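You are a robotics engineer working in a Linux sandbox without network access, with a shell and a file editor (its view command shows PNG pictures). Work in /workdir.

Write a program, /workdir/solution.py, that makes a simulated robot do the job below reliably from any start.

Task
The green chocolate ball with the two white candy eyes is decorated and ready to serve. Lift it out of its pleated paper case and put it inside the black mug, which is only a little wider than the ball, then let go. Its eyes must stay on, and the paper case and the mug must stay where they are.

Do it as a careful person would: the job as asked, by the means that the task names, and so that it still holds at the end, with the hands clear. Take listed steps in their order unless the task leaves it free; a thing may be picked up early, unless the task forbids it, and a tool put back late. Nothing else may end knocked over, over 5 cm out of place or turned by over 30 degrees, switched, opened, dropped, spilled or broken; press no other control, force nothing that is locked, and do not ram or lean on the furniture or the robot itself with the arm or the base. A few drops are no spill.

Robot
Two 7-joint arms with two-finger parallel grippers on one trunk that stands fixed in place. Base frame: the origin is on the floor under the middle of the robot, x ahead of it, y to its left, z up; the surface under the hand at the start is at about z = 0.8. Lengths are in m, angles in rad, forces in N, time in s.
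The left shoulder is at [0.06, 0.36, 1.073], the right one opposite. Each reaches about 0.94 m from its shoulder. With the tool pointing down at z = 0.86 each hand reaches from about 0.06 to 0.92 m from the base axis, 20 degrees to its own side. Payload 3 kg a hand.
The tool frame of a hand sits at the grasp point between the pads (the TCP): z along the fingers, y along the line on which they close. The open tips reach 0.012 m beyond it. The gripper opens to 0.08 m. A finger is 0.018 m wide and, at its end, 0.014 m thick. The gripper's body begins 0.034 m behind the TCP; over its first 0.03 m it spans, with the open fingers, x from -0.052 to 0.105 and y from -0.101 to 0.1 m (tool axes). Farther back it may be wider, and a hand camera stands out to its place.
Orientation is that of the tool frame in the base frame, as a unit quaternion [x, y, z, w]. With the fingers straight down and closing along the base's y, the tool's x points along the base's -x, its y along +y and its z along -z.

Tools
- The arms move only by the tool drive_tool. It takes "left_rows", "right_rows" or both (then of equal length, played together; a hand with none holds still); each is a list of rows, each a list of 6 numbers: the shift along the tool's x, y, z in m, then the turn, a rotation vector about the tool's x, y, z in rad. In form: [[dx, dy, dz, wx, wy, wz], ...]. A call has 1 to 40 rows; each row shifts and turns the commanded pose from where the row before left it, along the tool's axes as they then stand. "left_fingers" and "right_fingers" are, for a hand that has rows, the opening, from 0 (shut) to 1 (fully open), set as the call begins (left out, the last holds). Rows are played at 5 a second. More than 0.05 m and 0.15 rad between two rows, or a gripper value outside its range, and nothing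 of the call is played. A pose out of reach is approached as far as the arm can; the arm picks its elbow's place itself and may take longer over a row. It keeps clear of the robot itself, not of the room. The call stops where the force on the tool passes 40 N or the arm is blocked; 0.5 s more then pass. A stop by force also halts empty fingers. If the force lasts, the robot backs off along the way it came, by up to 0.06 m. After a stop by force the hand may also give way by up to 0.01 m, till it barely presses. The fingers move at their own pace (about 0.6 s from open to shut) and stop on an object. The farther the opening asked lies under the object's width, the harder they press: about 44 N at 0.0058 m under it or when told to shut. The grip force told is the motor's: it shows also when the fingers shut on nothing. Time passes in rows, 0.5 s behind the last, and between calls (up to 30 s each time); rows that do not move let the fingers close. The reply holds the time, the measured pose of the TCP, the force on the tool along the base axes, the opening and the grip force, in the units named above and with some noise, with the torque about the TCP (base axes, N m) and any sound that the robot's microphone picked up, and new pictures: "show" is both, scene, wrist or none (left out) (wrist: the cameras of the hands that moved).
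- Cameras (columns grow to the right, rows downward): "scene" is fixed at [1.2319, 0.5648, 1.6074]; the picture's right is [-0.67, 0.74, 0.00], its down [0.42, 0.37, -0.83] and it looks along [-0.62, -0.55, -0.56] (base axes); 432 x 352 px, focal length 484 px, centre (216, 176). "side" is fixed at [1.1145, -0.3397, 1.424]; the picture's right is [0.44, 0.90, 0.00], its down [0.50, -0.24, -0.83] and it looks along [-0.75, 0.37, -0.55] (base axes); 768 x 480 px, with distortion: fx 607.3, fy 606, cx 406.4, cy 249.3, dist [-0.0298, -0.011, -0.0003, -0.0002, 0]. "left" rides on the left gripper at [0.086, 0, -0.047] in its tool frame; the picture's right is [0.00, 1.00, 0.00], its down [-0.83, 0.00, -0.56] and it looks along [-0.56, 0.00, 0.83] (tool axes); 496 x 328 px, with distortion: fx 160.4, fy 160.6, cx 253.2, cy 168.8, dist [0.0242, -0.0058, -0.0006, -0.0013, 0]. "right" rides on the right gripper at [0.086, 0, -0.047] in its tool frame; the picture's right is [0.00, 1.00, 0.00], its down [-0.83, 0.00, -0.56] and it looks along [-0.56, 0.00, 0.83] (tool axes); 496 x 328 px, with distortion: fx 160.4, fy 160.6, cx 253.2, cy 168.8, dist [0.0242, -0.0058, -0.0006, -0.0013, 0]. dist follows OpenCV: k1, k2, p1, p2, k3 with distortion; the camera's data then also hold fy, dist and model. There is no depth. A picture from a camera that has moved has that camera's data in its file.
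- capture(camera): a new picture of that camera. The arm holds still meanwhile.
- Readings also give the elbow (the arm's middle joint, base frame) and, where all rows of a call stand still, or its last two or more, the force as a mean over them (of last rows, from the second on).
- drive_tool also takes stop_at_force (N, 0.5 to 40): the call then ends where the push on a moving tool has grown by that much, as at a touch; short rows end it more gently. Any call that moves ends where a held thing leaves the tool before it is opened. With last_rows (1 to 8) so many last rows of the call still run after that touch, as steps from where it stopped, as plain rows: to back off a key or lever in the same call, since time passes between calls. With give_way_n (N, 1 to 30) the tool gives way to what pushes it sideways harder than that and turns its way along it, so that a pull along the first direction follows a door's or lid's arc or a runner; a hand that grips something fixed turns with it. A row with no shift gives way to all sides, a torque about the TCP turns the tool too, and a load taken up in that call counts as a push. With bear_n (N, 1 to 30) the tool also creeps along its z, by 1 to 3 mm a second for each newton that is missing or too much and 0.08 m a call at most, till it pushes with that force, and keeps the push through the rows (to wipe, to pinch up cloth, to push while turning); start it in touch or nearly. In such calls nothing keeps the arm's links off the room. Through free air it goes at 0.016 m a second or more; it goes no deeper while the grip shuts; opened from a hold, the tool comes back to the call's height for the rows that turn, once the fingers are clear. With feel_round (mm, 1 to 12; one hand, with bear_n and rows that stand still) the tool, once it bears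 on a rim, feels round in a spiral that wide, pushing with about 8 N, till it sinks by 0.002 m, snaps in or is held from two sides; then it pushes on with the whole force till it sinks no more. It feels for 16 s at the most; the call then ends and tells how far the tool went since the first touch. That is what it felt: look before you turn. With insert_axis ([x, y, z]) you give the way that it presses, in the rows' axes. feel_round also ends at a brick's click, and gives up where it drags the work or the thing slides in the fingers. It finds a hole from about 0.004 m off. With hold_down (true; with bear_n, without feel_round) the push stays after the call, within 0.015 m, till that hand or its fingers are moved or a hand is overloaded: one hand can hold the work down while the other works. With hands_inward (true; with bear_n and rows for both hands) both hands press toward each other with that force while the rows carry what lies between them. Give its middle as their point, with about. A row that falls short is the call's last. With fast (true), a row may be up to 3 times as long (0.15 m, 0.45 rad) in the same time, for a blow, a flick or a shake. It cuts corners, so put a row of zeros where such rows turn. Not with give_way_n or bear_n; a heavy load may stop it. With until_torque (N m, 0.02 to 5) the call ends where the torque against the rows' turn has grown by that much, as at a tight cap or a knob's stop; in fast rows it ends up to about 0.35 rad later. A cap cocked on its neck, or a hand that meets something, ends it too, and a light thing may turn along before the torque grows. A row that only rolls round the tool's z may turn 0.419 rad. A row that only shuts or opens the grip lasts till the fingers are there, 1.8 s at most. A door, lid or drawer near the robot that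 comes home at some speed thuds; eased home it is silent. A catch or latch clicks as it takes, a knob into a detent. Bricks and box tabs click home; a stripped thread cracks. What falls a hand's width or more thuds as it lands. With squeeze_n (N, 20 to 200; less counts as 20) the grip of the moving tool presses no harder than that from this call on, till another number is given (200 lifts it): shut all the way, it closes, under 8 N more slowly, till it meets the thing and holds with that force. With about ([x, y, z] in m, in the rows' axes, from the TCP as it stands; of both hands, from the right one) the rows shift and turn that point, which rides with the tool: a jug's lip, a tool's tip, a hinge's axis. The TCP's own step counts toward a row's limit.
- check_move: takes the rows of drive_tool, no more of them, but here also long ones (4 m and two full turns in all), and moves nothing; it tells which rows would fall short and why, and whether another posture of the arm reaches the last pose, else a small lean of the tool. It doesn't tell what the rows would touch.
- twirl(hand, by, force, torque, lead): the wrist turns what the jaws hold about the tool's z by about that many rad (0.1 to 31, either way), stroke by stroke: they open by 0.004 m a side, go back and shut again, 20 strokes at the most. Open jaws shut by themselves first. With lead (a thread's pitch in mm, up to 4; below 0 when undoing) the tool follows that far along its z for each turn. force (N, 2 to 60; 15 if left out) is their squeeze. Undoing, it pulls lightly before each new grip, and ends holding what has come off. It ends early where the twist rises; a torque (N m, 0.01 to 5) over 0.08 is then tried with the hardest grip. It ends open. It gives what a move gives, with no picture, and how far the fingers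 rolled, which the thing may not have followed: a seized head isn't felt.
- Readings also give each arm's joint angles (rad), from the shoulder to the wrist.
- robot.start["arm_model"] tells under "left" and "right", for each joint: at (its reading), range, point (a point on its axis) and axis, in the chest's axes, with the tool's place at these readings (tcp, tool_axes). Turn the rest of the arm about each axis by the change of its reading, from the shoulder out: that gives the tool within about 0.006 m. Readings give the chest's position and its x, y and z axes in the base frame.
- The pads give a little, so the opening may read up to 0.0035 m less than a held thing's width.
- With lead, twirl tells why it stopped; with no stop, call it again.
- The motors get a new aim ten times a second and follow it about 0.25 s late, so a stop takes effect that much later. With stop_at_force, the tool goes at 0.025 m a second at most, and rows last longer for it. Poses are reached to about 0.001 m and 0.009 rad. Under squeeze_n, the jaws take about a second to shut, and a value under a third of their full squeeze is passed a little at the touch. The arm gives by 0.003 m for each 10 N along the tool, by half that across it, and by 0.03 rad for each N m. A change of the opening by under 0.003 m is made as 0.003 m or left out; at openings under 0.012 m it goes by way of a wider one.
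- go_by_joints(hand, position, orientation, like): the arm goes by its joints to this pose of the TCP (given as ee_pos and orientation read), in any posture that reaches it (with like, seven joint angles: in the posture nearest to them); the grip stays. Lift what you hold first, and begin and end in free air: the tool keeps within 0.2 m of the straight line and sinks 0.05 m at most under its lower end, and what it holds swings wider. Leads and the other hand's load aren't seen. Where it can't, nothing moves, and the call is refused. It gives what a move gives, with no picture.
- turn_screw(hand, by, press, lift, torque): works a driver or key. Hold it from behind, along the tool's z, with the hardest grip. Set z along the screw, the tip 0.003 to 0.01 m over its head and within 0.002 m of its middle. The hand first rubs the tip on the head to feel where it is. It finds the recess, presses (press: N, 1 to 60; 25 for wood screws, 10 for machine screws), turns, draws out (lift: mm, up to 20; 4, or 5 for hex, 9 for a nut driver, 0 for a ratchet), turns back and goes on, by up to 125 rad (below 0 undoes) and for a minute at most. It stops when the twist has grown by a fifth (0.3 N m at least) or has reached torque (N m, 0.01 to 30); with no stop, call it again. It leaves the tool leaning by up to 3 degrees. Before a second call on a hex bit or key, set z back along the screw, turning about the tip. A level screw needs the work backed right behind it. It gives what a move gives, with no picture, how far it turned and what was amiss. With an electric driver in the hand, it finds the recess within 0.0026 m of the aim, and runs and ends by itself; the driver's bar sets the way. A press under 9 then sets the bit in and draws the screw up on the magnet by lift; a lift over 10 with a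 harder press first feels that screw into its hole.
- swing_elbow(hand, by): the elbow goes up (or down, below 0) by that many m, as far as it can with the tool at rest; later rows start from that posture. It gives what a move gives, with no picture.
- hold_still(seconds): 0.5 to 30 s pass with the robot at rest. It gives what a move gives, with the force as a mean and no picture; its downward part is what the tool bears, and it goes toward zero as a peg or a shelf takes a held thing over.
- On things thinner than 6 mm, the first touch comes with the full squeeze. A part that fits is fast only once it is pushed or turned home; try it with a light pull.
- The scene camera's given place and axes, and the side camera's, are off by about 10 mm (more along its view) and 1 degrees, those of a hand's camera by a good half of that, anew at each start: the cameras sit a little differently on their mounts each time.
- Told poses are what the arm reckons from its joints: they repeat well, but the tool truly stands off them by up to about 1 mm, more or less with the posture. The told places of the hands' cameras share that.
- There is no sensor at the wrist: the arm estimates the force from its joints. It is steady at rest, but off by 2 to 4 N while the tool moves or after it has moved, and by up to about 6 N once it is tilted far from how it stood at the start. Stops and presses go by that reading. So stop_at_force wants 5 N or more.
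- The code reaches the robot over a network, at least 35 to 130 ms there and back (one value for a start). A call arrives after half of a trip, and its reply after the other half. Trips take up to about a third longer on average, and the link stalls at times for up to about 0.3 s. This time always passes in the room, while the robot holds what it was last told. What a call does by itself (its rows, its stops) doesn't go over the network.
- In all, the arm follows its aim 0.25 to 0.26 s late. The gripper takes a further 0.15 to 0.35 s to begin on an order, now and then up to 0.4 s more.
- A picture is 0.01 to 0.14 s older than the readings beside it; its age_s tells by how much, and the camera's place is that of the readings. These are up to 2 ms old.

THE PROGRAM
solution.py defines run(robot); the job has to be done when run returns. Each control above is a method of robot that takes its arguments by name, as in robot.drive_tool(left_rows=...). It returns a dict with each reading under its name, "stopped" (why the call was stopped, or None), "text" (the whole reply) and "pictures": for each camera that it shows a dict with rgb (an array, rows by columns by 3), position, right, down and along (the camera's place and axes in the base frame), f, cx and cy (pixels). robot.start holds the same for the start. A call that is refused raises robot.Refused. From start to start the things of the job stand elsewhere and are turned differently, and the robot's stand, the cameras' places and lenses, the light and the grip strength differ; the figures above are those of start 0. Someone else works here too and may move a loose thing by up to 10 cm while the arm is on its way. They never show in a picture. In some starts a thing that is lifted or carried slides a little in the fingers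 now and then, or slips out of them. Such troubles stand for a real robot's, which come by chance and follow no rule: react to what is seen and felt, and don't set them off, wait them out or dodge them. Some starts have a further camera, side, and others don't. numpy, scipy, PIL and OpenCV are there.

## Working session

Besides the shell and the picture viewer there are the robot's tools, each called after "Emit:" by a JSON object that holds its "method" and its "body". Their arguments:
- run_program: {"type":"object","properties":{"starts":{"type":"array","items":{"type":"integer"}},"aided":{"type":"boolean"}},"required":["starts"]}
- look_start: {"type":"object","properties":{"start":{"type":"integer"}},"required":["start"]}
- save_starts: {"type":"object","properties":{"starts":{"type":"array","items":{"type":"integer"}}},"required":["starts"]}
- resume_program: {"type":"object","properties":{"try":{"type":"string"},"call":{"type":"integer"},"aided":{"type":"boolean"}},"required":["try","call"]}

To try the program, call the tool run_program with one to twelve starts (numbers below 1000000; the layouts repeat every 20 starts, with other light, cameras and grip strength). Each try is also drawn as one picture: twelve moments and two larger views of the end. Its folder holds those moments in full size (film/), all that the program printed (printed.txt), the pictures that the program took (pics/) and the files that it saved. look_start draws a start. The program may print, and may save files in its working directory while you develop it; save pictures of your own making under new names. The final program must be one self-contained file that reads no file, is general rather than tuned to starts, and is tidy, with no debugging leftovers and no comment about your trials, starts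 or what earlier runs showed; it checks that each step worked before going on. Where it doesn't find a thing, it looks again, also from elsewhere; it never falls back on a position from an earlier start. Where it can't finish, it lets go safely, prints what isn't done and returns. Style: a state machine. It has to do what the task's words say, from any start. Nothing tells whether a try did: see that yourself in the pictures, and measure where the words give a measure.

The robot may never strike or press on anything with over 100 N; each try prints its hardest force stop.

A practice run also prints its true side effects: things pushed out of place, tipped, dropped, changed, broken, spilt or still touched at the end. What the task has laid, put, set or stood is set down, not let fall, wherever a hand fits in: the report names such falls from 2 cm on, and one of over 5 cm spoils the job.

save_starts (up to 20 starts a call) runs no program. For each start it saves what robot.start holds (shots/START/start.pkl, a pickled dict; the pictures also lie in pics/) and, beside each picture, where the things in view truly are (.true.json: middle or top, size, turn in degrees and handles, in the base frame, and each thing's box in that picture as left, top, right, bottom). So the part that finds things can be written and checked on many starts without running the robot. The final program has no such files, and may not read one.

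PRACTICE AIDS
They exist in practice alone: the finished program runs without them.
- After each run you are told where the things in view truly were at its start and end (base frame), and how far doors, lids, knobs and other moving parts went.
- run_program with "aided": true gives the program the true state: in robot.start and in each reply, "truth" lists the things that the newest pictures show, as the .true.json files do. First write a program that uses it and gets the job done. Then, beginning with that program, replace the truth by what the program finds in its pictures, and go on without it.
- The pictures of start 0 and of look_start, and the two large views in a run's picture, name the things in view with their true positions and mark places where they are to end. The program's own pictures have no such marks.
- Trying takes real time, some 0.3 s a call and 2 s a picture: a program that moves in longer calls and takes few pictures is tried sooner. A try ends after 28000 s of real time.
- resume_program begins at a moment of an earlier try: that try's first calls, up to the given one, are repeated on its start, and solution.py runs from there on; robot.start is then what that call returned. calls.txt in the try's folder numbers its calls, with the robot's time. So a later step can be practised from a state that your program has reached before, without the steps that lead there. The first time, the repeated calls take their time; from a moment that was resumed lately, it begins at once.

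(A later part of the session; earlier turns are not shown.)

View /workdir/v/m2.png

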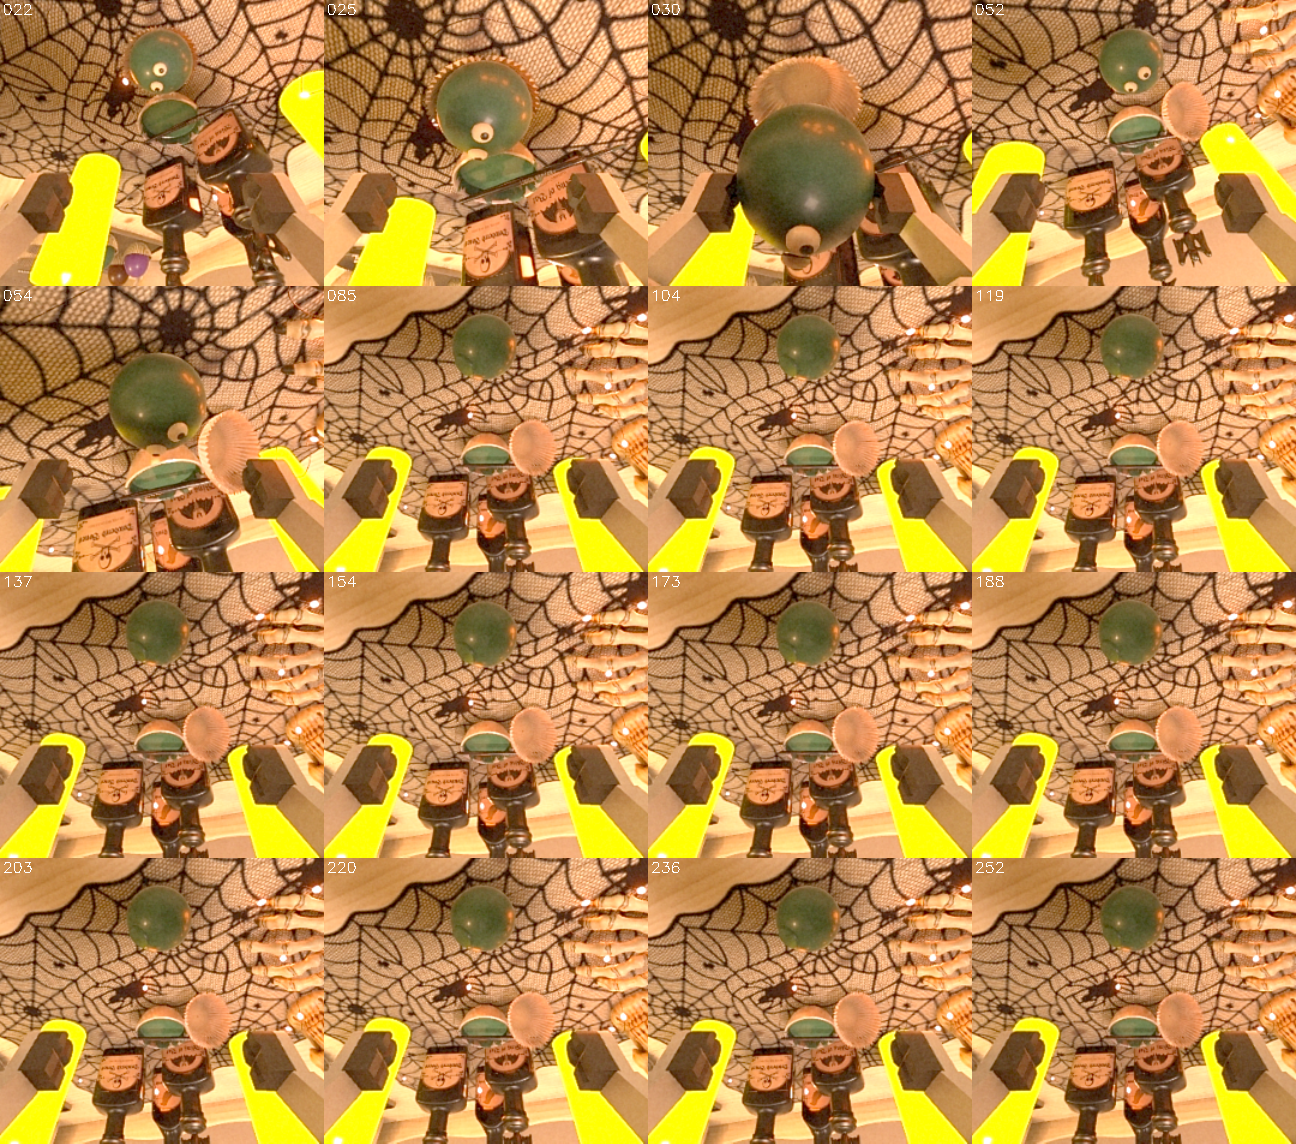

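View /workdir/runs/028_start18136/film.png

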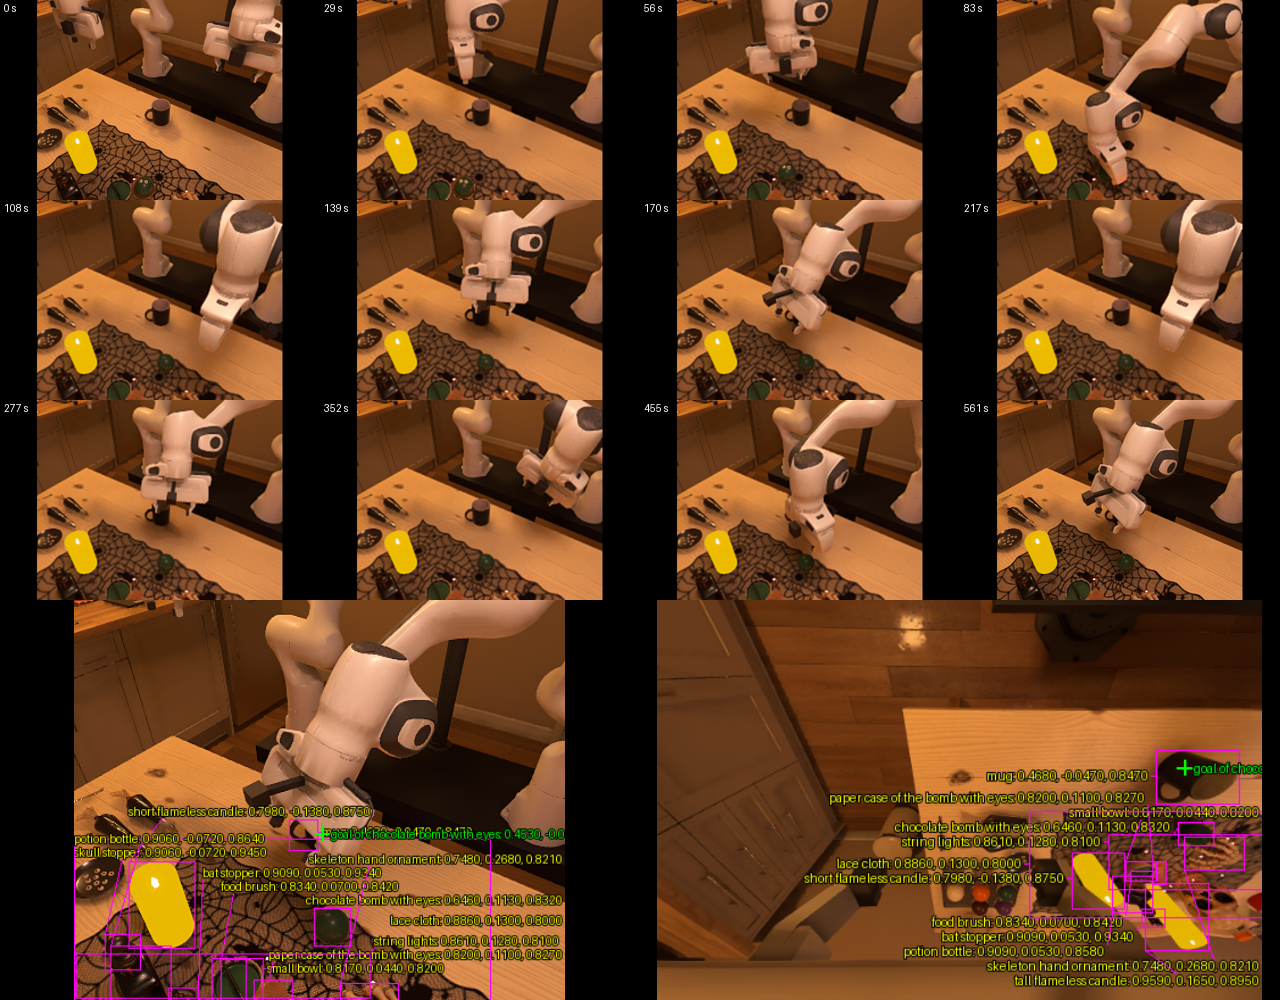

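```bash
cd /workdir; ls; cmp solution.py dev/final_v1.py && echo same; wc -l src/*.py; cat src/5_job.py
```

```text
build.sh
dev
mont.py
pics
runs
shots
solution.py
src
start0
tab.py
v
same
  195 src/1_head.py
   92 src/2_calib.py
  252 src/3_find.py
  192 src/4_hand.py
  385 src/5_job.py
 1116 total
# ---------------------------------------------------------------- the job

# Where to look over the table from: hand, x, y and the wrist's turn, in the order of use.
LOOKOUTS = [("left", 0.42, 0.0, 0.8), ("left", 0.55, 0.05, -1.0), ("left", 0.68, 0.05, -2.6),
            ("left", 0.45, 0.25, 0.7), ("right", 0.45, -0.3, 0.2), ("right", 0.65, -0.25, -2.6)]

# Views round the ball: outward, across, height, yaw, lean outward, lean across.
INSPECTION = [(-0.12, -0.22, 0.36, 1.2, 0.0, 0.0), (-0.28, 0.0, 0.32, 0.3, 0.0, -0.35),
              (-0.1, 0.22, 0.33, -1.2, 0.0, 0.0), (0.0, 0.02, 0.32, -2.3, 0.25, 0.3),
              (0.1, -0.03, 0.33, -3.1, 0.5, 0.0)]


class State(Enum):
    SEARCH = auto()
    INSPECT = auto()
    FIND_MUG = auto()
    APPROACH = auto()
    GRIP = auto()
    LIFT = auto()
    MOVE_OFF = auto()
    CARRY = auto()
    LOWER = auto()
    RELEASE = auto()
    CHECK = auto()
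    RECOVER = auto()
    GIVE_UP = auto()
    DONE = auto()


# How often each state may run, and what is amiss when it is needed more often than that.
LIMITS = {
    State.SEARCH: (24, "the ball with the eyes was not found"),
    State.INSPECT: (28, "the ball with the eyes was not found"),
    State.FIND_MUG: (24, "the mug was not found"),
    State.APPROACH: (18, "the ball could not be gripped and held"),
    State.CARRY: (20, "the ball could not be lowered into the mug"),
}


class Job:
    """The state machine. Each state is the method of its name and returns the next state."""

    def __init__(self, robot):
        self.robot = robot
        self.hands = {side: Hand(robot, side) for side in ("left", "right")}
        self.hand = None
        self.table = TABLE_GUESS
        self.ball_lookouts, self.mug_lookouts = cycle(LOOKOUTS), cycle(LOOKOUTS)
        self.ball_leads, self.mug_leads, self.ruled_out = [], [], []
        self.ball, self.eyes, self.heights = None, [], None
        self.home, self.first_views = None, []      # the ball's first place, and that scene
        self.mug, self.after_mug = None, State.APPROACH
        self.mug_fresh = False                      # measured since the ball was gripped
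        self.case, self.catches = None, 0           # its place, and how often a grip has caught it
        self.grip_pose, self.shunned = None, []
        self.hover_view, self.held_at, self.grip_width = None, None, None
        self.problem = None

    def run(self):
        state, visits = State.SEARCH, Counter()
        while state is not State.DONE:
            visits[state] += 1
            if state in LIMITS and visits[state] > LIMITS[state][0]:
                state = self.fail(LIMITS[state][1])
            try:
                state = getattr(self, state.name.lower())()
            except BallLost:
                self.hand.holding = False
                state = State.GIVE_UP if self.problem else State.RECOVER
            except self.robot.Refused as refusal:
                state = State.DONE if self.problem else self.fail(f"a move was refused ({refusal})")
        print(f"Not done: {self.problem}." if self.problem else "The ball is in the mug.")

    # ------------------------------------------------------------ helpers

    def fail(self, problem):
        self.problem = problem
        return State.GIVE_UP

    def travel(self, pose):
        return self.hand.travel(pose, self.table + TRAVEL_HEIGHT)

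    def withdraw(self):
        self.hand.move(self.hand.in_reach(raised(self.hand.pose, self.table + TRAVEL_HEIGHT)))
        self.hand.open()

    def use(self, side):
        """Work with this hand from now on, with the other one out of its way."""
        if self.hand is not self.hands[side]:
            self.hand, other = self.hands[side], self.hands["right" if side == "left" else "left"]
            other.travel(np.r_[PARKED * (1, other.mirror, 1), 0, 0, 0], self.table + TRAVEL_HEIGHT)

    def side_for(self, point):
        """The hand in use, unless the point is out of its easy reach and nearer to the other."""
        def effort(hand):
            return max(apart(hand.shoulder, point), 0.85), hand is not self.hand

        return min(self.hands.values(), key=effort).side

    def look_out(self, side, x, y, turn):
        if not (self.hand and self.hand.holding):
            self.use(side)
        hand = self.hand
        yaw = hand.bearing((x, y)) + hand.mirror * turn
        self.travel(hand.in_reach(np.array([x, y, self.table + 0.37, yaw, 0, 0])))
        view = hand.look()
        self.mug_leads = [place for place, _ in mugs(view, self.table)[:2]]
        return view

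    def sight_mug(self, expected):
        """Look down where the mug is expected: the view if it is there, else None."""
        self.travel(self.hand.facing(expected, CAMERA + (-0.02, 0, 0.21)))
        view = self.hand.look()
        for place, score in mugs(view, self.table)[:1]:
            if apart(place, expected) > 0.025:
                self.mug_leads.insert(0, place)
            elif score > MUG_SURE:
                self.mug, self.mug_leads, self.mug_fresh = place, [], self.hand.holding
                return view
        return None

    def seek_mug(self, then):
        self.after_mug = then
        return State.FIND_MUG

    def inspect_again(self, place):
        self.ball_leads = [place]
        return State.INSPECT

    def is_new(self, place):
        """Whether the place was seen at first without a green thing on it, or is the ball's own."""
        shown = [ball_colour(view, place)[0] for view in self.first_views if view.past_fingers(place)]
        return apart(place, self.home) < 0.05 or (len(shown) > 0 and np.median(shown) < 0.2)

    def in_case(self):
        """Whether the ball is taken to lie in its case: until it is known to have left it."""
        return self.case is None or apart(self.ball, self.case) < 0.05

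    def ball_leads_in(self, view):
        """The green, round things in a view that may be the ball, the likeliest first."""
        places = [place for place in green_balls(view, self.table)
                  if sum(apart(place, other) < 0.04 for other in self.ruled_out) < 2
                  and min(apart(place, hand.shoulder) for hand in self.hands.values()) < 0.92
                  and (self.home is None or self.is_new(place))]
        return sorted(places, key=lambda at: 1.5 * apart(at, view.place) - ball_colour(view, at)[0])

    def held_in(self, view):
        """Where the view shows the ball's centre in the tool's frame."""
        hand = self.hand
        centre, seen = fit_held_ball(view, hand.pose[:3] + TIP * hand.axes[:, 2], hand.axes[:, 1])
        return (centre - hand.pose[:3]) @ hand.axes * (1, 0, 1) if seen > 0.4 else self.held_at

    def carry_to(self, goal):
        """Take the ball to a pose, no higher than needed to clear the mug and what is on the way."""
        way = np.linspace(self.hand.pose[:3], goal[:3], 30)[:, None]
        under_ball = self.heights.highest(way + 0.045 * CIRCLE[::6])
        under_body = self.heights.highest(way + 0.11 * CIRCLE[::6])
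        z = max(under_ball, self.mug[2]) + CLEARANCE + BALL_RADIUS + self.held_at[2]
        return self.hand.travel(goal, max(z, under_body - 0.02))

    def release_pose(self):
        """The pose with the ball in the mug's mouth and the fingertips just over the rim."""
        pose = self.hand.facing(self.mug, self.held_at)
        slope = tool_axes(pose)[2]
        pose[2] = self.mug[2] + 0.001 - TIP * slope[2] + PAD_HALF_WIDTH * abs(slope[0])
        return pose

    def resting(self, pose):
        """The pose lowered until the held ball lies on the table."""
        centre = pose[:3] + tool_axes(pose) @ self.held_at
        return shifted(pose, (self.table + BALL_RADIUS - centre[2]) * UP)

    def set_down(self, pose):
        """Lower the ball onto what is under it, let go and draw back."""
        hand = self.hand
        hand.move(self.resting(pose), step=0.01, stop_at_force=TOUCH)
        hand.open()
        hand.move(drawn_back(hand.pose, HIGH_HOVER))

    def put_back(self):
        """Set the ball down where it was gripped, or else below the hand."""
        hover = drawn_back(self.grip_pose, LOW_HOVER)
        there = np.linalg.norm((self.hand.pose - hover)[:3]) < 0.02 or self.carry_to(hover)
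        self.set_down(self.grip_pose if there else self.hand.pose)

    # ------------------------------------------------------------ states

    def search(self):
        """Look over the table from the next lookout."""
        self.ball_leads = self.ball_leads_in(self.look_out(*next(self.ball_lookouts)))[:2]
        return State.INSPECT if self.ball_leads else State.SEARCH

    def inspect(self):
        """View a lead from all round: calibrate, tell the ball by its eyes, map its surroundings."""
        aim = at_height(self.ball_leads.pop(0), self.table)
        self.use(self.side_for(aim))
        hand, views = self.hand, []
        for placing in INSPECTION:
            self.travel(hand.viewpoint(aim, *placing))
            views.append(hand.look())
        if not hand.calibrated:
            result = calibrate(views, aim)
            if result is None:
                self.ball_leads = [self.home, aim] if self.home is not None else []
                return State.INSPECT if self.ball_leads else State.SEARCH
            (hand.mount, self.table), hand.calibrated = result, True
            for view in views:
                view.set_mount(hand.mount)

        near = [place for view in views[2:] for place in green_balls(view, self.table)
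                if apart(place, aim) < 0.15]
        while near:
            rough, _ = climb(mean_over(views, ball_colour), near[0], np.eye(3), (0.004,))
            centre, colours = fit_ball(views, rough, np.eye(3))
            near = [place for place in near[1:] if apart(place, centre) > 0.02]
            eyes = find_eyes(views, centre)
            may_have_rolled = self.grip_pose is not None and self.is_new(centre)
            is_green = sorted(colours)[1] > 0.3
            if (is_face(eyes) or may_have_rolled) and is_green and is_sphere(views, centre):
                return self.adopt(centre, eyes, views)
        self.ruled_out.append(aim)
        self.ball_leads = [place for place in self.ball_leads if apart(place, aim) > 0.1]
        return State.INSPECT if self.ball_leads else State.SEARCH

    def adopt(self, centre, eyes, views):
        """Take what the views of an inspection show as the scene to grip the ball in."""
        if abs(centre[2] - self.table - BALL_RADIUS) < 0.005:
            centre, _ = fit_ball(views, at_height(centre, self.table + BALL_RADIUS + 0.0005), FLAT)
        self.ball, self.eyes, self.ruled_out = centre, eyes, []
        self.heights = HeightMap(views, centre, self.table)
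        self.heights.clear(centre, 0.045)
        if self.home is None:
            self.home, self.first_views = centre, views
        return State.APPROACH if self.mug is not None else self.seek_mug(State.APPROACH)

    def find_mug(self):
        """Confirm a lead from straight above it; without one, look out for more."""
        if not self.mug_leads:
            self.look_out(*next(self.mug_lookouts))
        elif self.sight_mug(self.mug_leads.pop(0)):
            return self.after_mug
        return State.FIND_MUG

    def approach(self):
        """Come down over the ball with open fingers, making sure that it has not been moved."""
        self.use(self.side_for(self.ball))
        hand = self.hand
        if not hand.calibrated:
            return self.inspect_again(self.ball)
        self.heights.add(self.mug, MUG_RADIUS + 0.006)
        lowest = self.table + CASE_HEIGHT + SPARE + 0.002 * min(self.catches, 2)
        if not self.in_case():
            self.heights.add(self.case, CASE_RADIUS + 0.004)
            lowest = self.table + (BALL_RADIUS if self.shunned else BALL_RADIUS / 2)
        pose = plan_grip(hand, self.ball, self.eyes, self.mug, lowest, self.heights, self.shunned)
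        if pose is None:
            return self.fail("the ball lies out of reach")
        if hand.opening < 0.078:
            hand.open()
        descend = partial(hand.move, stop_at_force=TOUCH)
        for go, distance in ((self.travel, HIGH_HOVER), (descend, LOW_HOVER)):
            if not go(drawn_back(pose, distance)):
                self.shunned.append(pose)
                return State.APPROACH
            self.hover_view = hand.look()
            seen, (colour,) = fit_ball([self.hover_view], self.ball, FLAT)
            if colour < 0.25 or apart(seen, self.ball) > 0.006:
                return self.inspect_again((self.ball_leads_in(self.hover_view) + [self.ball])[0])
        closing = hand.axes[:, 1] * (1, 1, 0)
        self.grip_pose = shifted(pose, (seen - self.ball) @ closing * closing)
        return State.GRIP

    def grip(self):
        """Close gently on the ball, above the rim of its case."""
        hand = self.hand
        if hand.move(self.grip_pose, step=0.01, stop_at_force=TOUCH):
            hand.grip()
            if EMPTY_GRIP < hand.opening <= BARE_GRIP:
                hand.holding, self.grip_width = True, hand.opening
                self.mug_fresh, self.shunned = False, []
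                self.held_at = (self.ball - hand.pose[:3]) @ hand.axes * UP
                return State.LIFT
            if hand.opening > BARE_GRIP and self.in_case():
                self.catches += 1
            hand.open()
        self.shunned.append(self.grip_pose)
        hand.move(drawn_back(self.grip_pose, HIGH_HOVER))
        return self.inspect_again(self.ball)

    def lift(self):
        """Draw the ball out, and see that its case stays behind."""
        self.hand.move(drawn_back(self.grip_pose, LOW_HOVER), step=0.01)
        if self.in_case():
            self.case = at_height(self.ball, self.table + CASE_HEIGHT)
            if case_likeness(self.hover_view, self.hand.look(), self.case) < 0.55:
                self.catches += 1
                if self.catches > 4:
                    return self.fail("the paper case sticks to the ball")
                self.put_back()
                return self.inspect_again(self.ball)
        return State.MOVE_OFF

    def move_off(self):
        """Carry the ball low toward the mug, as far as the way is free.

        The case leaves room for the very fingertips only. A ball that has slid in that
        grip is set down, to be taken deeper.
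        """
        hand, way = self.hand, []
        toward = unit((self.mug - hand.pose[:3]) * (1, 1, 0))
        for distance in np.arange(apart(hand.pose, self.mug) - MUG_BERTH, 0.01, -0.015)[::-1]:
            pose = shifted(hand.pose, distance * toward)
            if not is_free(self.heights, pose, BALL_POINTS, BODY_POINTS):
                break
            way.append(pose)
        if way:
            hand.move(way[-1])
        self.held_at = self.held_in(hand.look())
        if self.in_case() and hand.opening < self.grip_width - SLIDE:
            for pose in reversed(way):
                spot = pose[:3] + hand.axes @ self.held_at
                if (apart(spot, self.case) > 2 * CASE_RADIUS and self.heights.is_level(spot)
                        and is_free(self.heights, self.resting(pose), FINGER_POINTS, BODY_POINTS)):
                    hand.move(pose)
                    self.set_down(pose)
                    return self.inspect_again(spot)
        return State.CARRY

    def carry(self):
        """Bring the ball over the mug's mouth, and see that the mug still stands there."""
        height = CLEARANCE + BALL_RADIUS + self.held_at[2] - TIP
        arrived = self.carry_to(shifted(self.release_pose(), height * UP))
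        view = self.hand.look()
        centre, lip = fit_lip(view, self.mug, 0.003)
        if not arrived or lip < (0.15 if self.mug_fresh else 0.3) or apart(centre, self.mug) > 0.004:
            self.mug_leads = [self.mug]
            return self.seek_mug(State.CARRY)
        self.mug = (self.mug + centre) / 2
        self.held_at = (self.held_at + self.held_in(view)) / 2
        return State.LOWER

    def lower(self):
        """Lower the ball into the mouth as far as the fingers allow."""
        hand, pose = self.hand, self.release_pose()
        over = raised(pose, hand.pose[2])
        hand.move(shifted(over, -0.008 * UP), pose, step=0.01, stop_at_force=TOUCH)
        if hand.pose[2] < pose[2] + 0.004 and apart(hand.pose, pose) < 0.004:
            return State.RELEASE
        hand.move(over)
        self.mug_leads = [self.mug]
        return self.seek_mug(State.CARRY)

    def release(self):
        """Let go, without dragging the fingers over the rim."""
        if self.hand.stopped:
            self.hand.move(shifted(self.hand.pose, 0.001 * UP))
        self.hand.open(0.95)
        return State.CHECK

    def check(self):
        """Look into the mug from above."""
        view = self.sight_mug(self.mug)
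        if view is None:
            return self.seek_mug(State.CHECK)
        if is_dark_green(view, at_height(self.mug, self.table + MUG_FLOOR + BALL_RADIUS)):
            return State.DONE
        self.ball_lookouts = cycle(LOOKOUTS)
        self.ball_leads = self.ball_leads_in(view)[:1]
        return State.INSPECT if self.ball_leads else State.SEARCH

    def recover(self):
        """The ball has slipped out: get clear, then see first whether it fell into the mug."""
        self.withdraw()
        return State.CHECK

    def give_up(self):
        """Set a held ball down, and leave the hand open and clear."""
        if self.hand.holding:
            self.put_back()
        self.withdraw()
        return State.DONE


def run(robot):
    Job(robot).run()
```

```bash
cd /workdir; cat src/1_head.py src/3_find.py
```

```text
"""Lift the chocolate ball with the candy eyes out of its paper case and put it into the mug.

The hand camera is calibrated on the table top from a few views. The same views give the
ball, its eyes, the mug and a map of what stands around. A state machine then grips the
ball at its equator, lowers it into the mug's mouth as far as the fingers allow and lets go.
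"""
from collections import Counter
from enum import Enum, auto
from functools import partial
from itertools import combinations, cycle

import cv2
import numpy as np
from scipy.ndimage import maximum_filter, median_filter
from scipy.optimize import least_squares
from scipy.spatial.transform import Rotation

# The things of the job (m).
TABLE_GUESS = 0.8
BALL_RADIUS = 0.032
BALL_OUTLINE = 0.0311     # the glossy edge makes the ball look a little smaller
EYE_RADIUS = 0.005
CASE_RADIUS = 0.04
CASE_HEIGHT = 0.029
MUG_RADIUS = 0.039
MUG_HEIGHT = 0.095
MUG_FLOOR = 0.008
MUG_LIP = 0.0379          # where the pale lip meets the black glaze
TALLEST = 0.21            # nothing on the table is taken to be higher

# The robot (m, rad, N).
SHOULDER = np.array([0.06, 0.36, 1.073])
ARM_LENGTH = 0.705        # shoulder to wrist, short of full stretch
WRIST = np.array([0.088, 0.207])   # wrist joint beside and behind the TCP
CAMERA = np.array([0.086, 0.0, -0.047])
TIP = 0.012
PAD_HALF_WIDTH = 0.009
SQUEEZE = 20
TOUCH = 6
DEEPEST = 0.005           # of the fingertips past the equator: the palm stays off the eyes
SPARE = 0.0035            # of the pads over the case's rim
HIGH_HOVER = 0.13         # back from the grip, along the fingers
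LOW_HOVER = 0.053
CLEARANCE = 0.018         # under the carried ball
MUG_BERTH = 0.175         # a ball that is carried low stays this far from the mug's axis
TRAVEL_HEIGHT = 0.25      # of the TCP over the table
PARKED = np.array([0.35, 0.55, 1.2])

# Openings of the grip (m): narrower is empty, wider has paper or an eye under a pad.
EMPTY_GRIP = 0.05
BARE_GRIP = 0.0629
SLIDE = 0.00025           # the grip narrows as the ball slides out past the fingertips

# Scores of a mug in a picture.
MUG_LIKELY = 0.45
MUG_SURE = 0.7

UP = np.array([0.0, 0.0, 1.0])
FLAT = np.eye(3)[:2]
POINTING_DOWN = np.diag([-1.0, 1.0, -1.0])
ANGLES = np.linspace(0, 2 * np.pi, 96, endpoint=False)
CIRCLE = np.column_stack([np.cos(ANGLES), np.sin(ANGLES), np.zeros_like(ANGLES)])


def unit(vector):
    return vector / np.linalg.norm(vector, axis=-1, keepdims=True)


def apart(a, b):
    """Horizontal distance between two points."""
    return float(np.hypot(a[0] - b[0], a[1] - b[1]))


def at_height(point, z):
    return np.array([point[0], point[1], z])


def blur(image, sigma):
    return cv2.GaussianBlur(image, (0, 0), sigma)


def lattice(*ranges):
    return np.stack(np.meshgrid(*ranges), -1).reshape(-1, len(ranges))


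def level_grid(middle, half, cell, z):
    steps = np.arange(-half, half + cell / 2, cell)
    x, y = np.meshgrid(middle[0] + steps, middle[1] + steps)
    return np.stack([x, y, np.full_like(x, z)], -1)


def sphere_directions(count):
    height = np.linspace(-1, 1, count)
    turn = np.arange(count) * np.pi * (3 - np.sqrt(5))
    width = np.sqrt(1 - height ** 2)
    return np.column_stack([width * np.cos(turn), width * np.sin(turn), height])


def climb(score, start, axes, steps):
    """Coarse-to-fine search along `axes` for the point with the best score."""
    offsets = lattice(*[np.arange(-4, 5)] * len(axes)) @ np.asarray(axes)
    best = np.array(start, float)
    for step in steps:
        trials = best + step * offsets
        scores = score(trials)
        best = trials[np.argmax(scores)]
    return best, float(scores.max())


def peaks(scores, grid, floor, spacing, count):
    """(grid point, score) of the highest local maxima of a score map."""
    found = (scores == maximum_filter(scores, spacing)) & (scores > floor)
    return sorted(zip(grid[found], scores[found]), key=lambda item: -item[1])[:count]


# ---------------------------------------------------------------- pictures

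class View:
    """A picture with its camera model. `mount` corrects the told pose, in camera axes."""

    def __init__(self, picture, mount, holding=False):
        self.holding = holding
        self.focal = np.array([picture["f"], picture.get("fy", picture["f"])])
        self.centre = np.array([picture["cx"], picture["cy"]])
        self.dist = np.array(picture.get("dist", np.zeros(5)), float)
        told = np.column_stack([picture[key] for key in ("right", "down", "along")])
        self.told_axes = Rotation.from_matrix(told).as_matrix()
        self.told_place = np.array(picture["position"], float)
        self.set_mount(mount)

        # Brightness and colour are taken relative to the lit part of the table.
        rgb = blur(picture["rgb"].astype(np.float32), 0.7)
        red, green, total = rgb[..., 0], rgb[..., 1], rgb.sum(2)
        lit = red > np.median(red)
        usual_green = np.median(green[lit] / red[lit]) * red
        self.light = total / np.median(total[lit])
        self.shade = np.log(self.light + 0.05)
        self.tint = (green - usual_green) / (green + usual_green + 12)
        self.green = self.tint * np.clip(3 - 3 * self.light, 0, 1)

    def set_mount(self, mount):
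        self.place = self.told_place + self.told_axes @ mount[:3]
        self.axes = self.told_axes @ Rotation.from_rotvec(mount[3:]).as_matrix()

    def distort(self, xy):
        k1, k2, p1, p2, k3 = self.dist
        x, y = xy[..., 0], xy[..., 1]
        r2 = np.minimum(x * x + y * y, 4.5)
        gain = 1 + r2 * (k1 + r2 * (k2 + r2 * k3))
        return np.stack([x * gain + 2 * p1 * x * y + p2 * (r2 + 2 * x * x),
                         y * gain + p1 * (r2 + 2 * y * y) + 2 * p2 * x * y], -1)

    def project(self, points):
        local = (np.asarray(points) - self.place) @ self.axes
        xy = local[..., :2] / np.maximum(local[..., 2:], 1e-6)
        return self.distort(np.clip(xy, -4, 4)) * self.focal + self.centre

    def shows(self, pixels):
        height, width = self.light.shape
        return np.all((pixels >= 1) & (pixels <= (width - 2, height - 2)), -1)

    def pixel_size(self, points):
        depth = (np.mean(np.atleast_2d(points), 0) - self.place) @ self.axes[:, 2]
        return max(depth, 0.02) / self.focal[0]

    def outline(self, centres, radius):
        """Pixels on the outlines of spheres: sphere by angle by 2."""
        offset = np.atleast_2d(centres) - self.place
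        along = unit(offset)
        right = unit(np.cross(self.axes[:, 1], along))
        down = np.cross(along, right)
        sine = np.minimum(radius / np.linalg.norm(offset, axis=1), 0.95)[:, None, None]
        across = right[:, None] * CIRCLE[:, :1] + down[:, None] * CIRCLE[:, 1:2]
        return self.project(self.place + along[:, None] * np.sqrt(1 - sine ** 2) + across * sine)

    def ring(self, centres, radius):
        """Pixels on level circles: circle by angle by 2."""
        return self.project(np.atleast_2d(centres)[:, None] + radius * CIRCLE)

    def past_fingers(self, points):
        """Whether the points are in the picture and not behind the fingers or a held ball."""
        local = (np.asarray(points) - self.place) @ self.axes
        side, low = (local[..., i] / np.maximum(local[..., 2], 1e-6) for i in (0, 1))
        behind = (low > 0.25) & (np.abs(side) > 0.27) & (np.abs(side) < 0.45 + 1.1 * low)
        if self.holding:
            behind |= np.hypot(side, np.minimum(low - 0.36, 0)) < 0.36
        return self.shows(self.project(points)) & ~behind


def sample(image, pixels):
    places = pixels.reshape(-1, pixels.shape[-2], 2).astype(np.float32)
    values = cv2.remap(image, places, None, cv2.INTER_LINEAR, borderMode=cv2.BORDER_REPLICATE)
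    return values.reshape(pixels.shape[:-1])


# ---------------------------------------------------------------- the ball

def ball_colour(view, centres):
    """How well green fills the outline of a ball at each centre and ends there (at most 1)."""
    def share(pixels):
        return (np.clip(10 * sample(view.green, pixels) - 0.2, 0, 1) * view.shows(pixels)).mean(1)

    inside = [view.outline(centres, k * BALL_RADIUS)[:, ::4] for k in (0.3, 0.6, 0.8)]
    around = view.outline(centres, 1.25 * BALL_RADIUS)[:, ::2]
    return share(np.concatenate(inside, 1)) - 0.7 * share(around)


def ball_edge(view, centres, colour_weight=12, shape=View.outline, radius=BALL_OUTLINE):
    """How much of the outline of a ball at each centre lies on an edge (at most 1)."""
    band = max(1.1 * view.pixel_size(centres), 0.0007)
    inner, outer = (shape(view, centres, radius + k * band) for k in (-1, 1))
    step = sample(view.shade, outer) - sample(view.shade, inner)
    fade = sample(view.green, inner) - sample(view.green, outer)
    edge = np.tanh(3 * np.maximum(step, -0.5 * step) + colour_weight * fade)
    return (edge * view.shows(outer)).mean(1)


def mean_over(views, score):
    return lambda centres: np.mean([score(view, centres) for view in views], 0)


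def green_balls(view, table):
    """Places on the table where the view shows something green and round, best first."""
    grid = level_grid(view.place, 0.9, 0.005, table + BALL_RADIUS)
    pixels = view.project(grid)
    green = np.clip(10 * sample(view.green, pixels) - 0.2, 0, 1) * view.shows(pixels)
    found = [climb(lambda c: ball_colour(view, c), start, FLAT, (0.005, 0.0015))
             for start, _ in peaks(blur(green.astype(np.float32), 3), grid, 0.25, 9, 16)]
    places = []
    for place, score in sorted(found, key=lambda item: -item[1]):
        if score > 0.25 and all(apart(place, other) > 0.03 for other in places):
            places.append(place)
    return places


def fit_ball(views, guess, axes):
    """The ball's centre near `guess`, moved along `axes`, and how green it is in each view."""
    centre, _ = climb(mean_over(views, ball_edge), guess, axes, (0.0022, 0.0005))
    return centre, [float(ball_colour(view, centre)[0]) for view in views]


def is_sphere(views, centre):
    """Whether a ball explains the views better than a flat disc does, such as melt in a bowl."""
    disc_edge = partial(ball_edge, shape=View.ring, radius=1.1 * BALL_RADIUS)
    _, as_disc = climb(mean_over(views, disc_edge), centre, np.eye(3), (0.0022, 0.0005))
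    return mean_over(views, ball_edge)(centre)[0] > as_disc + 0.02


def fit_held_ball(view, guess, closing_axis):
    """The centre of the ball between the fingers, and the share of its outline that is seen."""
    edge = partial(ball_edge, view, colour_weight=0)
    ray = unit(guess - view.place)
    down = np.cross(ray, closing_axis)
    centre, _ = climb(edge, guess, [down, 2 * ray], (0.002, 0.001))
    return climb(edge, centre, [down, 2.5 * ray, closing_axis], (0.0005, 0.0002))


def is_dark_green(view, centre):
    """Whether the picture is dark and green where a ball at `centre` would show."""
    pixels = np.concatenate([view.outline(centre, k * BALL_RADIUS) for k in (0.2, 0.4, 0.6, 0.8)])
    return np.percentile(sample(view.green, pixels), 75) > 0.3 * np.median(sample(view.light, pixels))


def case_likeness(before, after, rim):
    """How alike two views show the near side of the paper case's rim (at most 1)."""
    near = CIRCLE[CIRCLE @ unit((before.place - rim) * (1, 1, 0)) > 0.3]
    band = np.array([rim + radius * near for radius in np.arange(0.034, 0.044, 0.001)])
    first = sample(before.shade, before.project(band)).ravel()
    return max(np.corrcoef(first, sample(after.shade, after.project(band + shift)).ravel())[0, 1]
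               for shift in 0.001 * lattice(range(-2, 3), range(-2, 3)) @ FLAT)


def find_eyes(views, centre):
    """Directions from the ball's centre to the pale spots that the views agree on."""
    directions = sphere_directions(3000)
    points = centre + (BALL_RADIUS + 0.003) * directions
    paleness = np.full((len(views), len(points)), np.nan)
    for row, view in zip(paleness, views):
        seen = (np.sum(unit(view.place - points) * directions, 1) > 0.3) & view.past_fingers(points)
        if seen.sum() > 50:
            shade = sample(view.shade, view.project(points[seen]))
            row[seen] = np.clip(shade - np.percentile(shade, 35), 0, 1.2)
    count = np.isfinite(paleness).sum(0)
    ordered = np.sort(np.nan_to_num(paleness, nan=9.0), 0)
    typical = ordered[(np.maximum(count, 1) - 1) // 2, np.arange(len(points))]
    directions, typical = directions[count >= 2], typical[count >= 2]
    nearness = directions @ directions.T
    spot = nearness > np.cos(EYE_RADIUS / BALL_RADIUS)
    ring = (nearness > np.cos(2.2 * EYE_RADIUS / BALL_RADIUS)) & ~spot
    contrast = (spot @ typical / np.maximum(spot.sum(1), 12)
                - 0.7 * ring @ typical / np.maximum(ring.sum(1), 1))
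    eyes = []
    while len(eyes) < 2 and contrast.size and contrast.max() > 0.5:
        best = np.argmax(contrast)
        eyes.append(directions[best])
        contrast[nearness[best] > np.cos(2 * EYE_RADIUS / BALL_RADIUS)] = 0
    return eyes


def is_face(eyes):
    """Whether the spots are two eyes side by side on the upper half."""
    return len(eyes) == 2 and eyes[0] @ eyes[1] > 0.7 and min(eye[2] for eye in eyes) > 0.1


# ---------------------------------------------------------------- the mug

def mug_mouths(view, table):
    """(place, score) of where a pale ring encloses something dark and smooth."""
    cell = 0.0015
    grid = level_grid(view.place, 0.6, cell, table + MUG_HEIGHT)
    pixels, seen = view.project(grid), view.past_fingers(grid)
    shade = sample(view.shade, pixels)
    ridge = np.tanh(8 * (shade - blur(shade, 2))) * seen
    dark = np.clip(2 - 2.2 * sample(view.light, pixels), 0, 1) * seen
    radius = np.linalg.norm(level_grid((0, 0), 0.06, cell, 0.0), axis=-1)

    def ring(middle, width):
        weight = np.exp(-((radius - middle) / width) ** 2)
        return weight / weight.sum()

    lip = (ring(MUG_LIP - 0.001, 0.0012) - 0.2 * ring(MUG_LIP - 0.005, 0.0015)
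           - 0.3 * ring(MUG_RADIUS + 0.0015, 0.0012))
    mouth, around = ring(0.015, 0.012), ring(0.052, 0.006)
    score = (cv2.filter2D(ridge, -1, lip) - 0.35 * cv2.filter2D(np.abs(ridge), -1, mouth)
             + cv2.filter2D(dark, -1, 0.3 * mouth - 0.35 * around))
    return peaks(score, grid, 0.15, 31, 5)


def fit_lip(view, guess, reach):
    """The middle of the mug's mouth near `guess`, and how well its lip shows (at most 1)."""
    band = max(0.9 * view.pixel_size(guess), 0.0007)
    seen = view.past_fingers(guess + (MUG_RADIUS + 0.003) * CIRCLE)

    def match(centres):
        inside, lip, glaze, outside = (sample(view.shade, view.ring(centres, MUG_LIP + k * band))
                                       for k in (-3, -1, 1, 3))
        votes = (2 * np.tanh(4 * (lip - glaze)) + np.tanh(4 * (lip - inside))
                 + np.tanh(4 * (outside - glaze))) / 4
        return votes[:, seen].sum(1) / max(seen.sum(), len(CIRCLE) / 3)

    return climb(match, guess, FLAT, (reach / 4, 0.0004, 0.0001))


def mugs(view, table):
    """(middle of the mouth, score) of what may be the mug, best first."""
    found = []
    for start, mouth in mug_mouths(view, table):
        centre, lip = fit_lip(view, start, 0.006)
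        found.append((centre, mouth + lip))
    return sorted((item for item in found if item[1] > MUG_LIKELY), key=lambda item: -item[1])


# ---------------------------------------------------------------- what stands around

class HeightMap:
    """The heights of the things around a point, from several views of it.

    Space is free where a camera looks through it at bare table. Of what is left of a
    column, the highest level on whose colour the views agree is taken as its top.
    """

    CELL = 0.004
    HALF = 0.3
    SHARP = 0.22      # farther from the middle, the map errs on the high side

    def __init__(self, views, middle, table):
        self.middle, self.table = middle, table
        self.columns = level_grid(middle, self.HALF, self.CELL, table)
        cell, half = 0.003, 0.7
        bare = self.bare_table(views, level_grid(middle, half, cell, table))
        levels = np.arange(table, table + TALLEST, 0.005)
        solid = np.ones(self.columns.shape[:2], bool)
        discord = []
        for z in levels:
            points = self.columns + (z - table) * UP
            discord.append(np.where(solid, self.discord(views, points), np.inf))
            for view, mask in zip(views, bare):
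                stretch = (table - view.place[2]) / (z - view.place[2])
                spots = view.place + stretch * (points - view.place)
                solid &= sample(mask, (spots[..., :2] - middle[:2] + half) / cell) < 0.5
        agreed = np.array(discord) < np.min(discord, 0) + 0.02
        self.tops = median_filter(np.where(agreed, levels[:, None, None], table).max(0), 3)

    @staticmethod
    def discord(views, points):
        """How much the views differ on the colour of each point."""
        pixels = [view.project(points) for view in views]
        colours = [np.stack([sample(view.shade, at), 4 * sample(view.tint, at)])
                   for view, at in zip(views, pixels)]
        seen = [view.past_fingers(points) for view in views]
        total, count = np.zeros((2, *points.shape[:2]))
        for a, b in combinations(range(len(views)), 2):
            count += seen[a] & seen[b]
            total += (seen[a] & seen[b]) * np.minimum(np.abs(colours[a] - colours[b]).sum(0), 0.6)
        return (blur(total, 1.2) + 0.15) / (blur(count, 1.2) + 0.5)

    @staticmethod
    def bare_table(views, grid):
        """For each view, where on the grid it sees the table itself."""
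        patterns, plausible = [], []
        for view in views:
            pixels = view.project(grid)
            shade = sample(view.shade, pixels)
            patterns.append(blur(shade, 1) - blur(shade, 4))
            plausible.append(view.past_fingers(grid) & (blur(shade, 2.5) > -1.5)
                             & (np.abs(blur(sample(view.tint, pixels), 1.5)) < 0.05))
        energy = [blur(pattern ** 2, 3) for pattern in patterns]
        masks = []
        for a, pattern in enumerate(patterns):
            agreed = np.zeros(pattern.shape, bool)
            for b, other in enumerate(patterns):
                if b != a:
                    difference = blur((pattern - other) ** 2, 3)
                    agreed |= plausible[b] & (difference < 0.3 * (energy[a] + energy[b]) + 0.0004)
            mask = (agreed & plausible[a]).astype(np.uint8)
            mask = cv2.morphologyEx(mask, cv2.MORPH_OPEN, np.ones((5, 5)))
            mask[[0, -1]] = mask[:, [0, -1]] = 0
            masks.append(mask.astype(np.float32))
        return masks

    def within(self, point, radius):
        return np.linalg.norm((self.columns - point)[..., :2], axis=-1) < radius

    def add(self, top, radius):
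        """Enter a round thing by the middle of its top."""
        self.tops = np.maximum(self.tops, np.where(self.within(top, radius), top[2], 0))

    def clear(self, point, radius):
        self.tops[self.within(point, radius)] = self.table

    def is_level(self, point):
        """Whether a ball could lie there with nothing under it."""
        return np.percentile(self.tops[self.within(point, BALL_RADIUS)], 90) < self.table + 0.012

    def top(self, points):
        """The height of what stands under each point; nothing is known to be free outside the map."""
        cells = np.round((points - self.columns[0, 0])[..., :2] / self.CELL).astype(int)
        inside = np.all((cells >= 0) & (cells < len(self.tops)), -1)
        cells = np.clip(cells, 0, len(self.tops) - 1)
        return np.where(inside, self.tops[cells[..., 1], cells[..., 0]], self.table + TALLEST)

    def highest(self, points):
        """The height of the tallest thing that the sharp part of the map has under the points."""
        sharp = np.linalg.norm((points - self.middle)[..., :2], axis=-1) < self.SHARP
        return np.percentile(np.where(sharp, self.top(points), self.table), 98)
```

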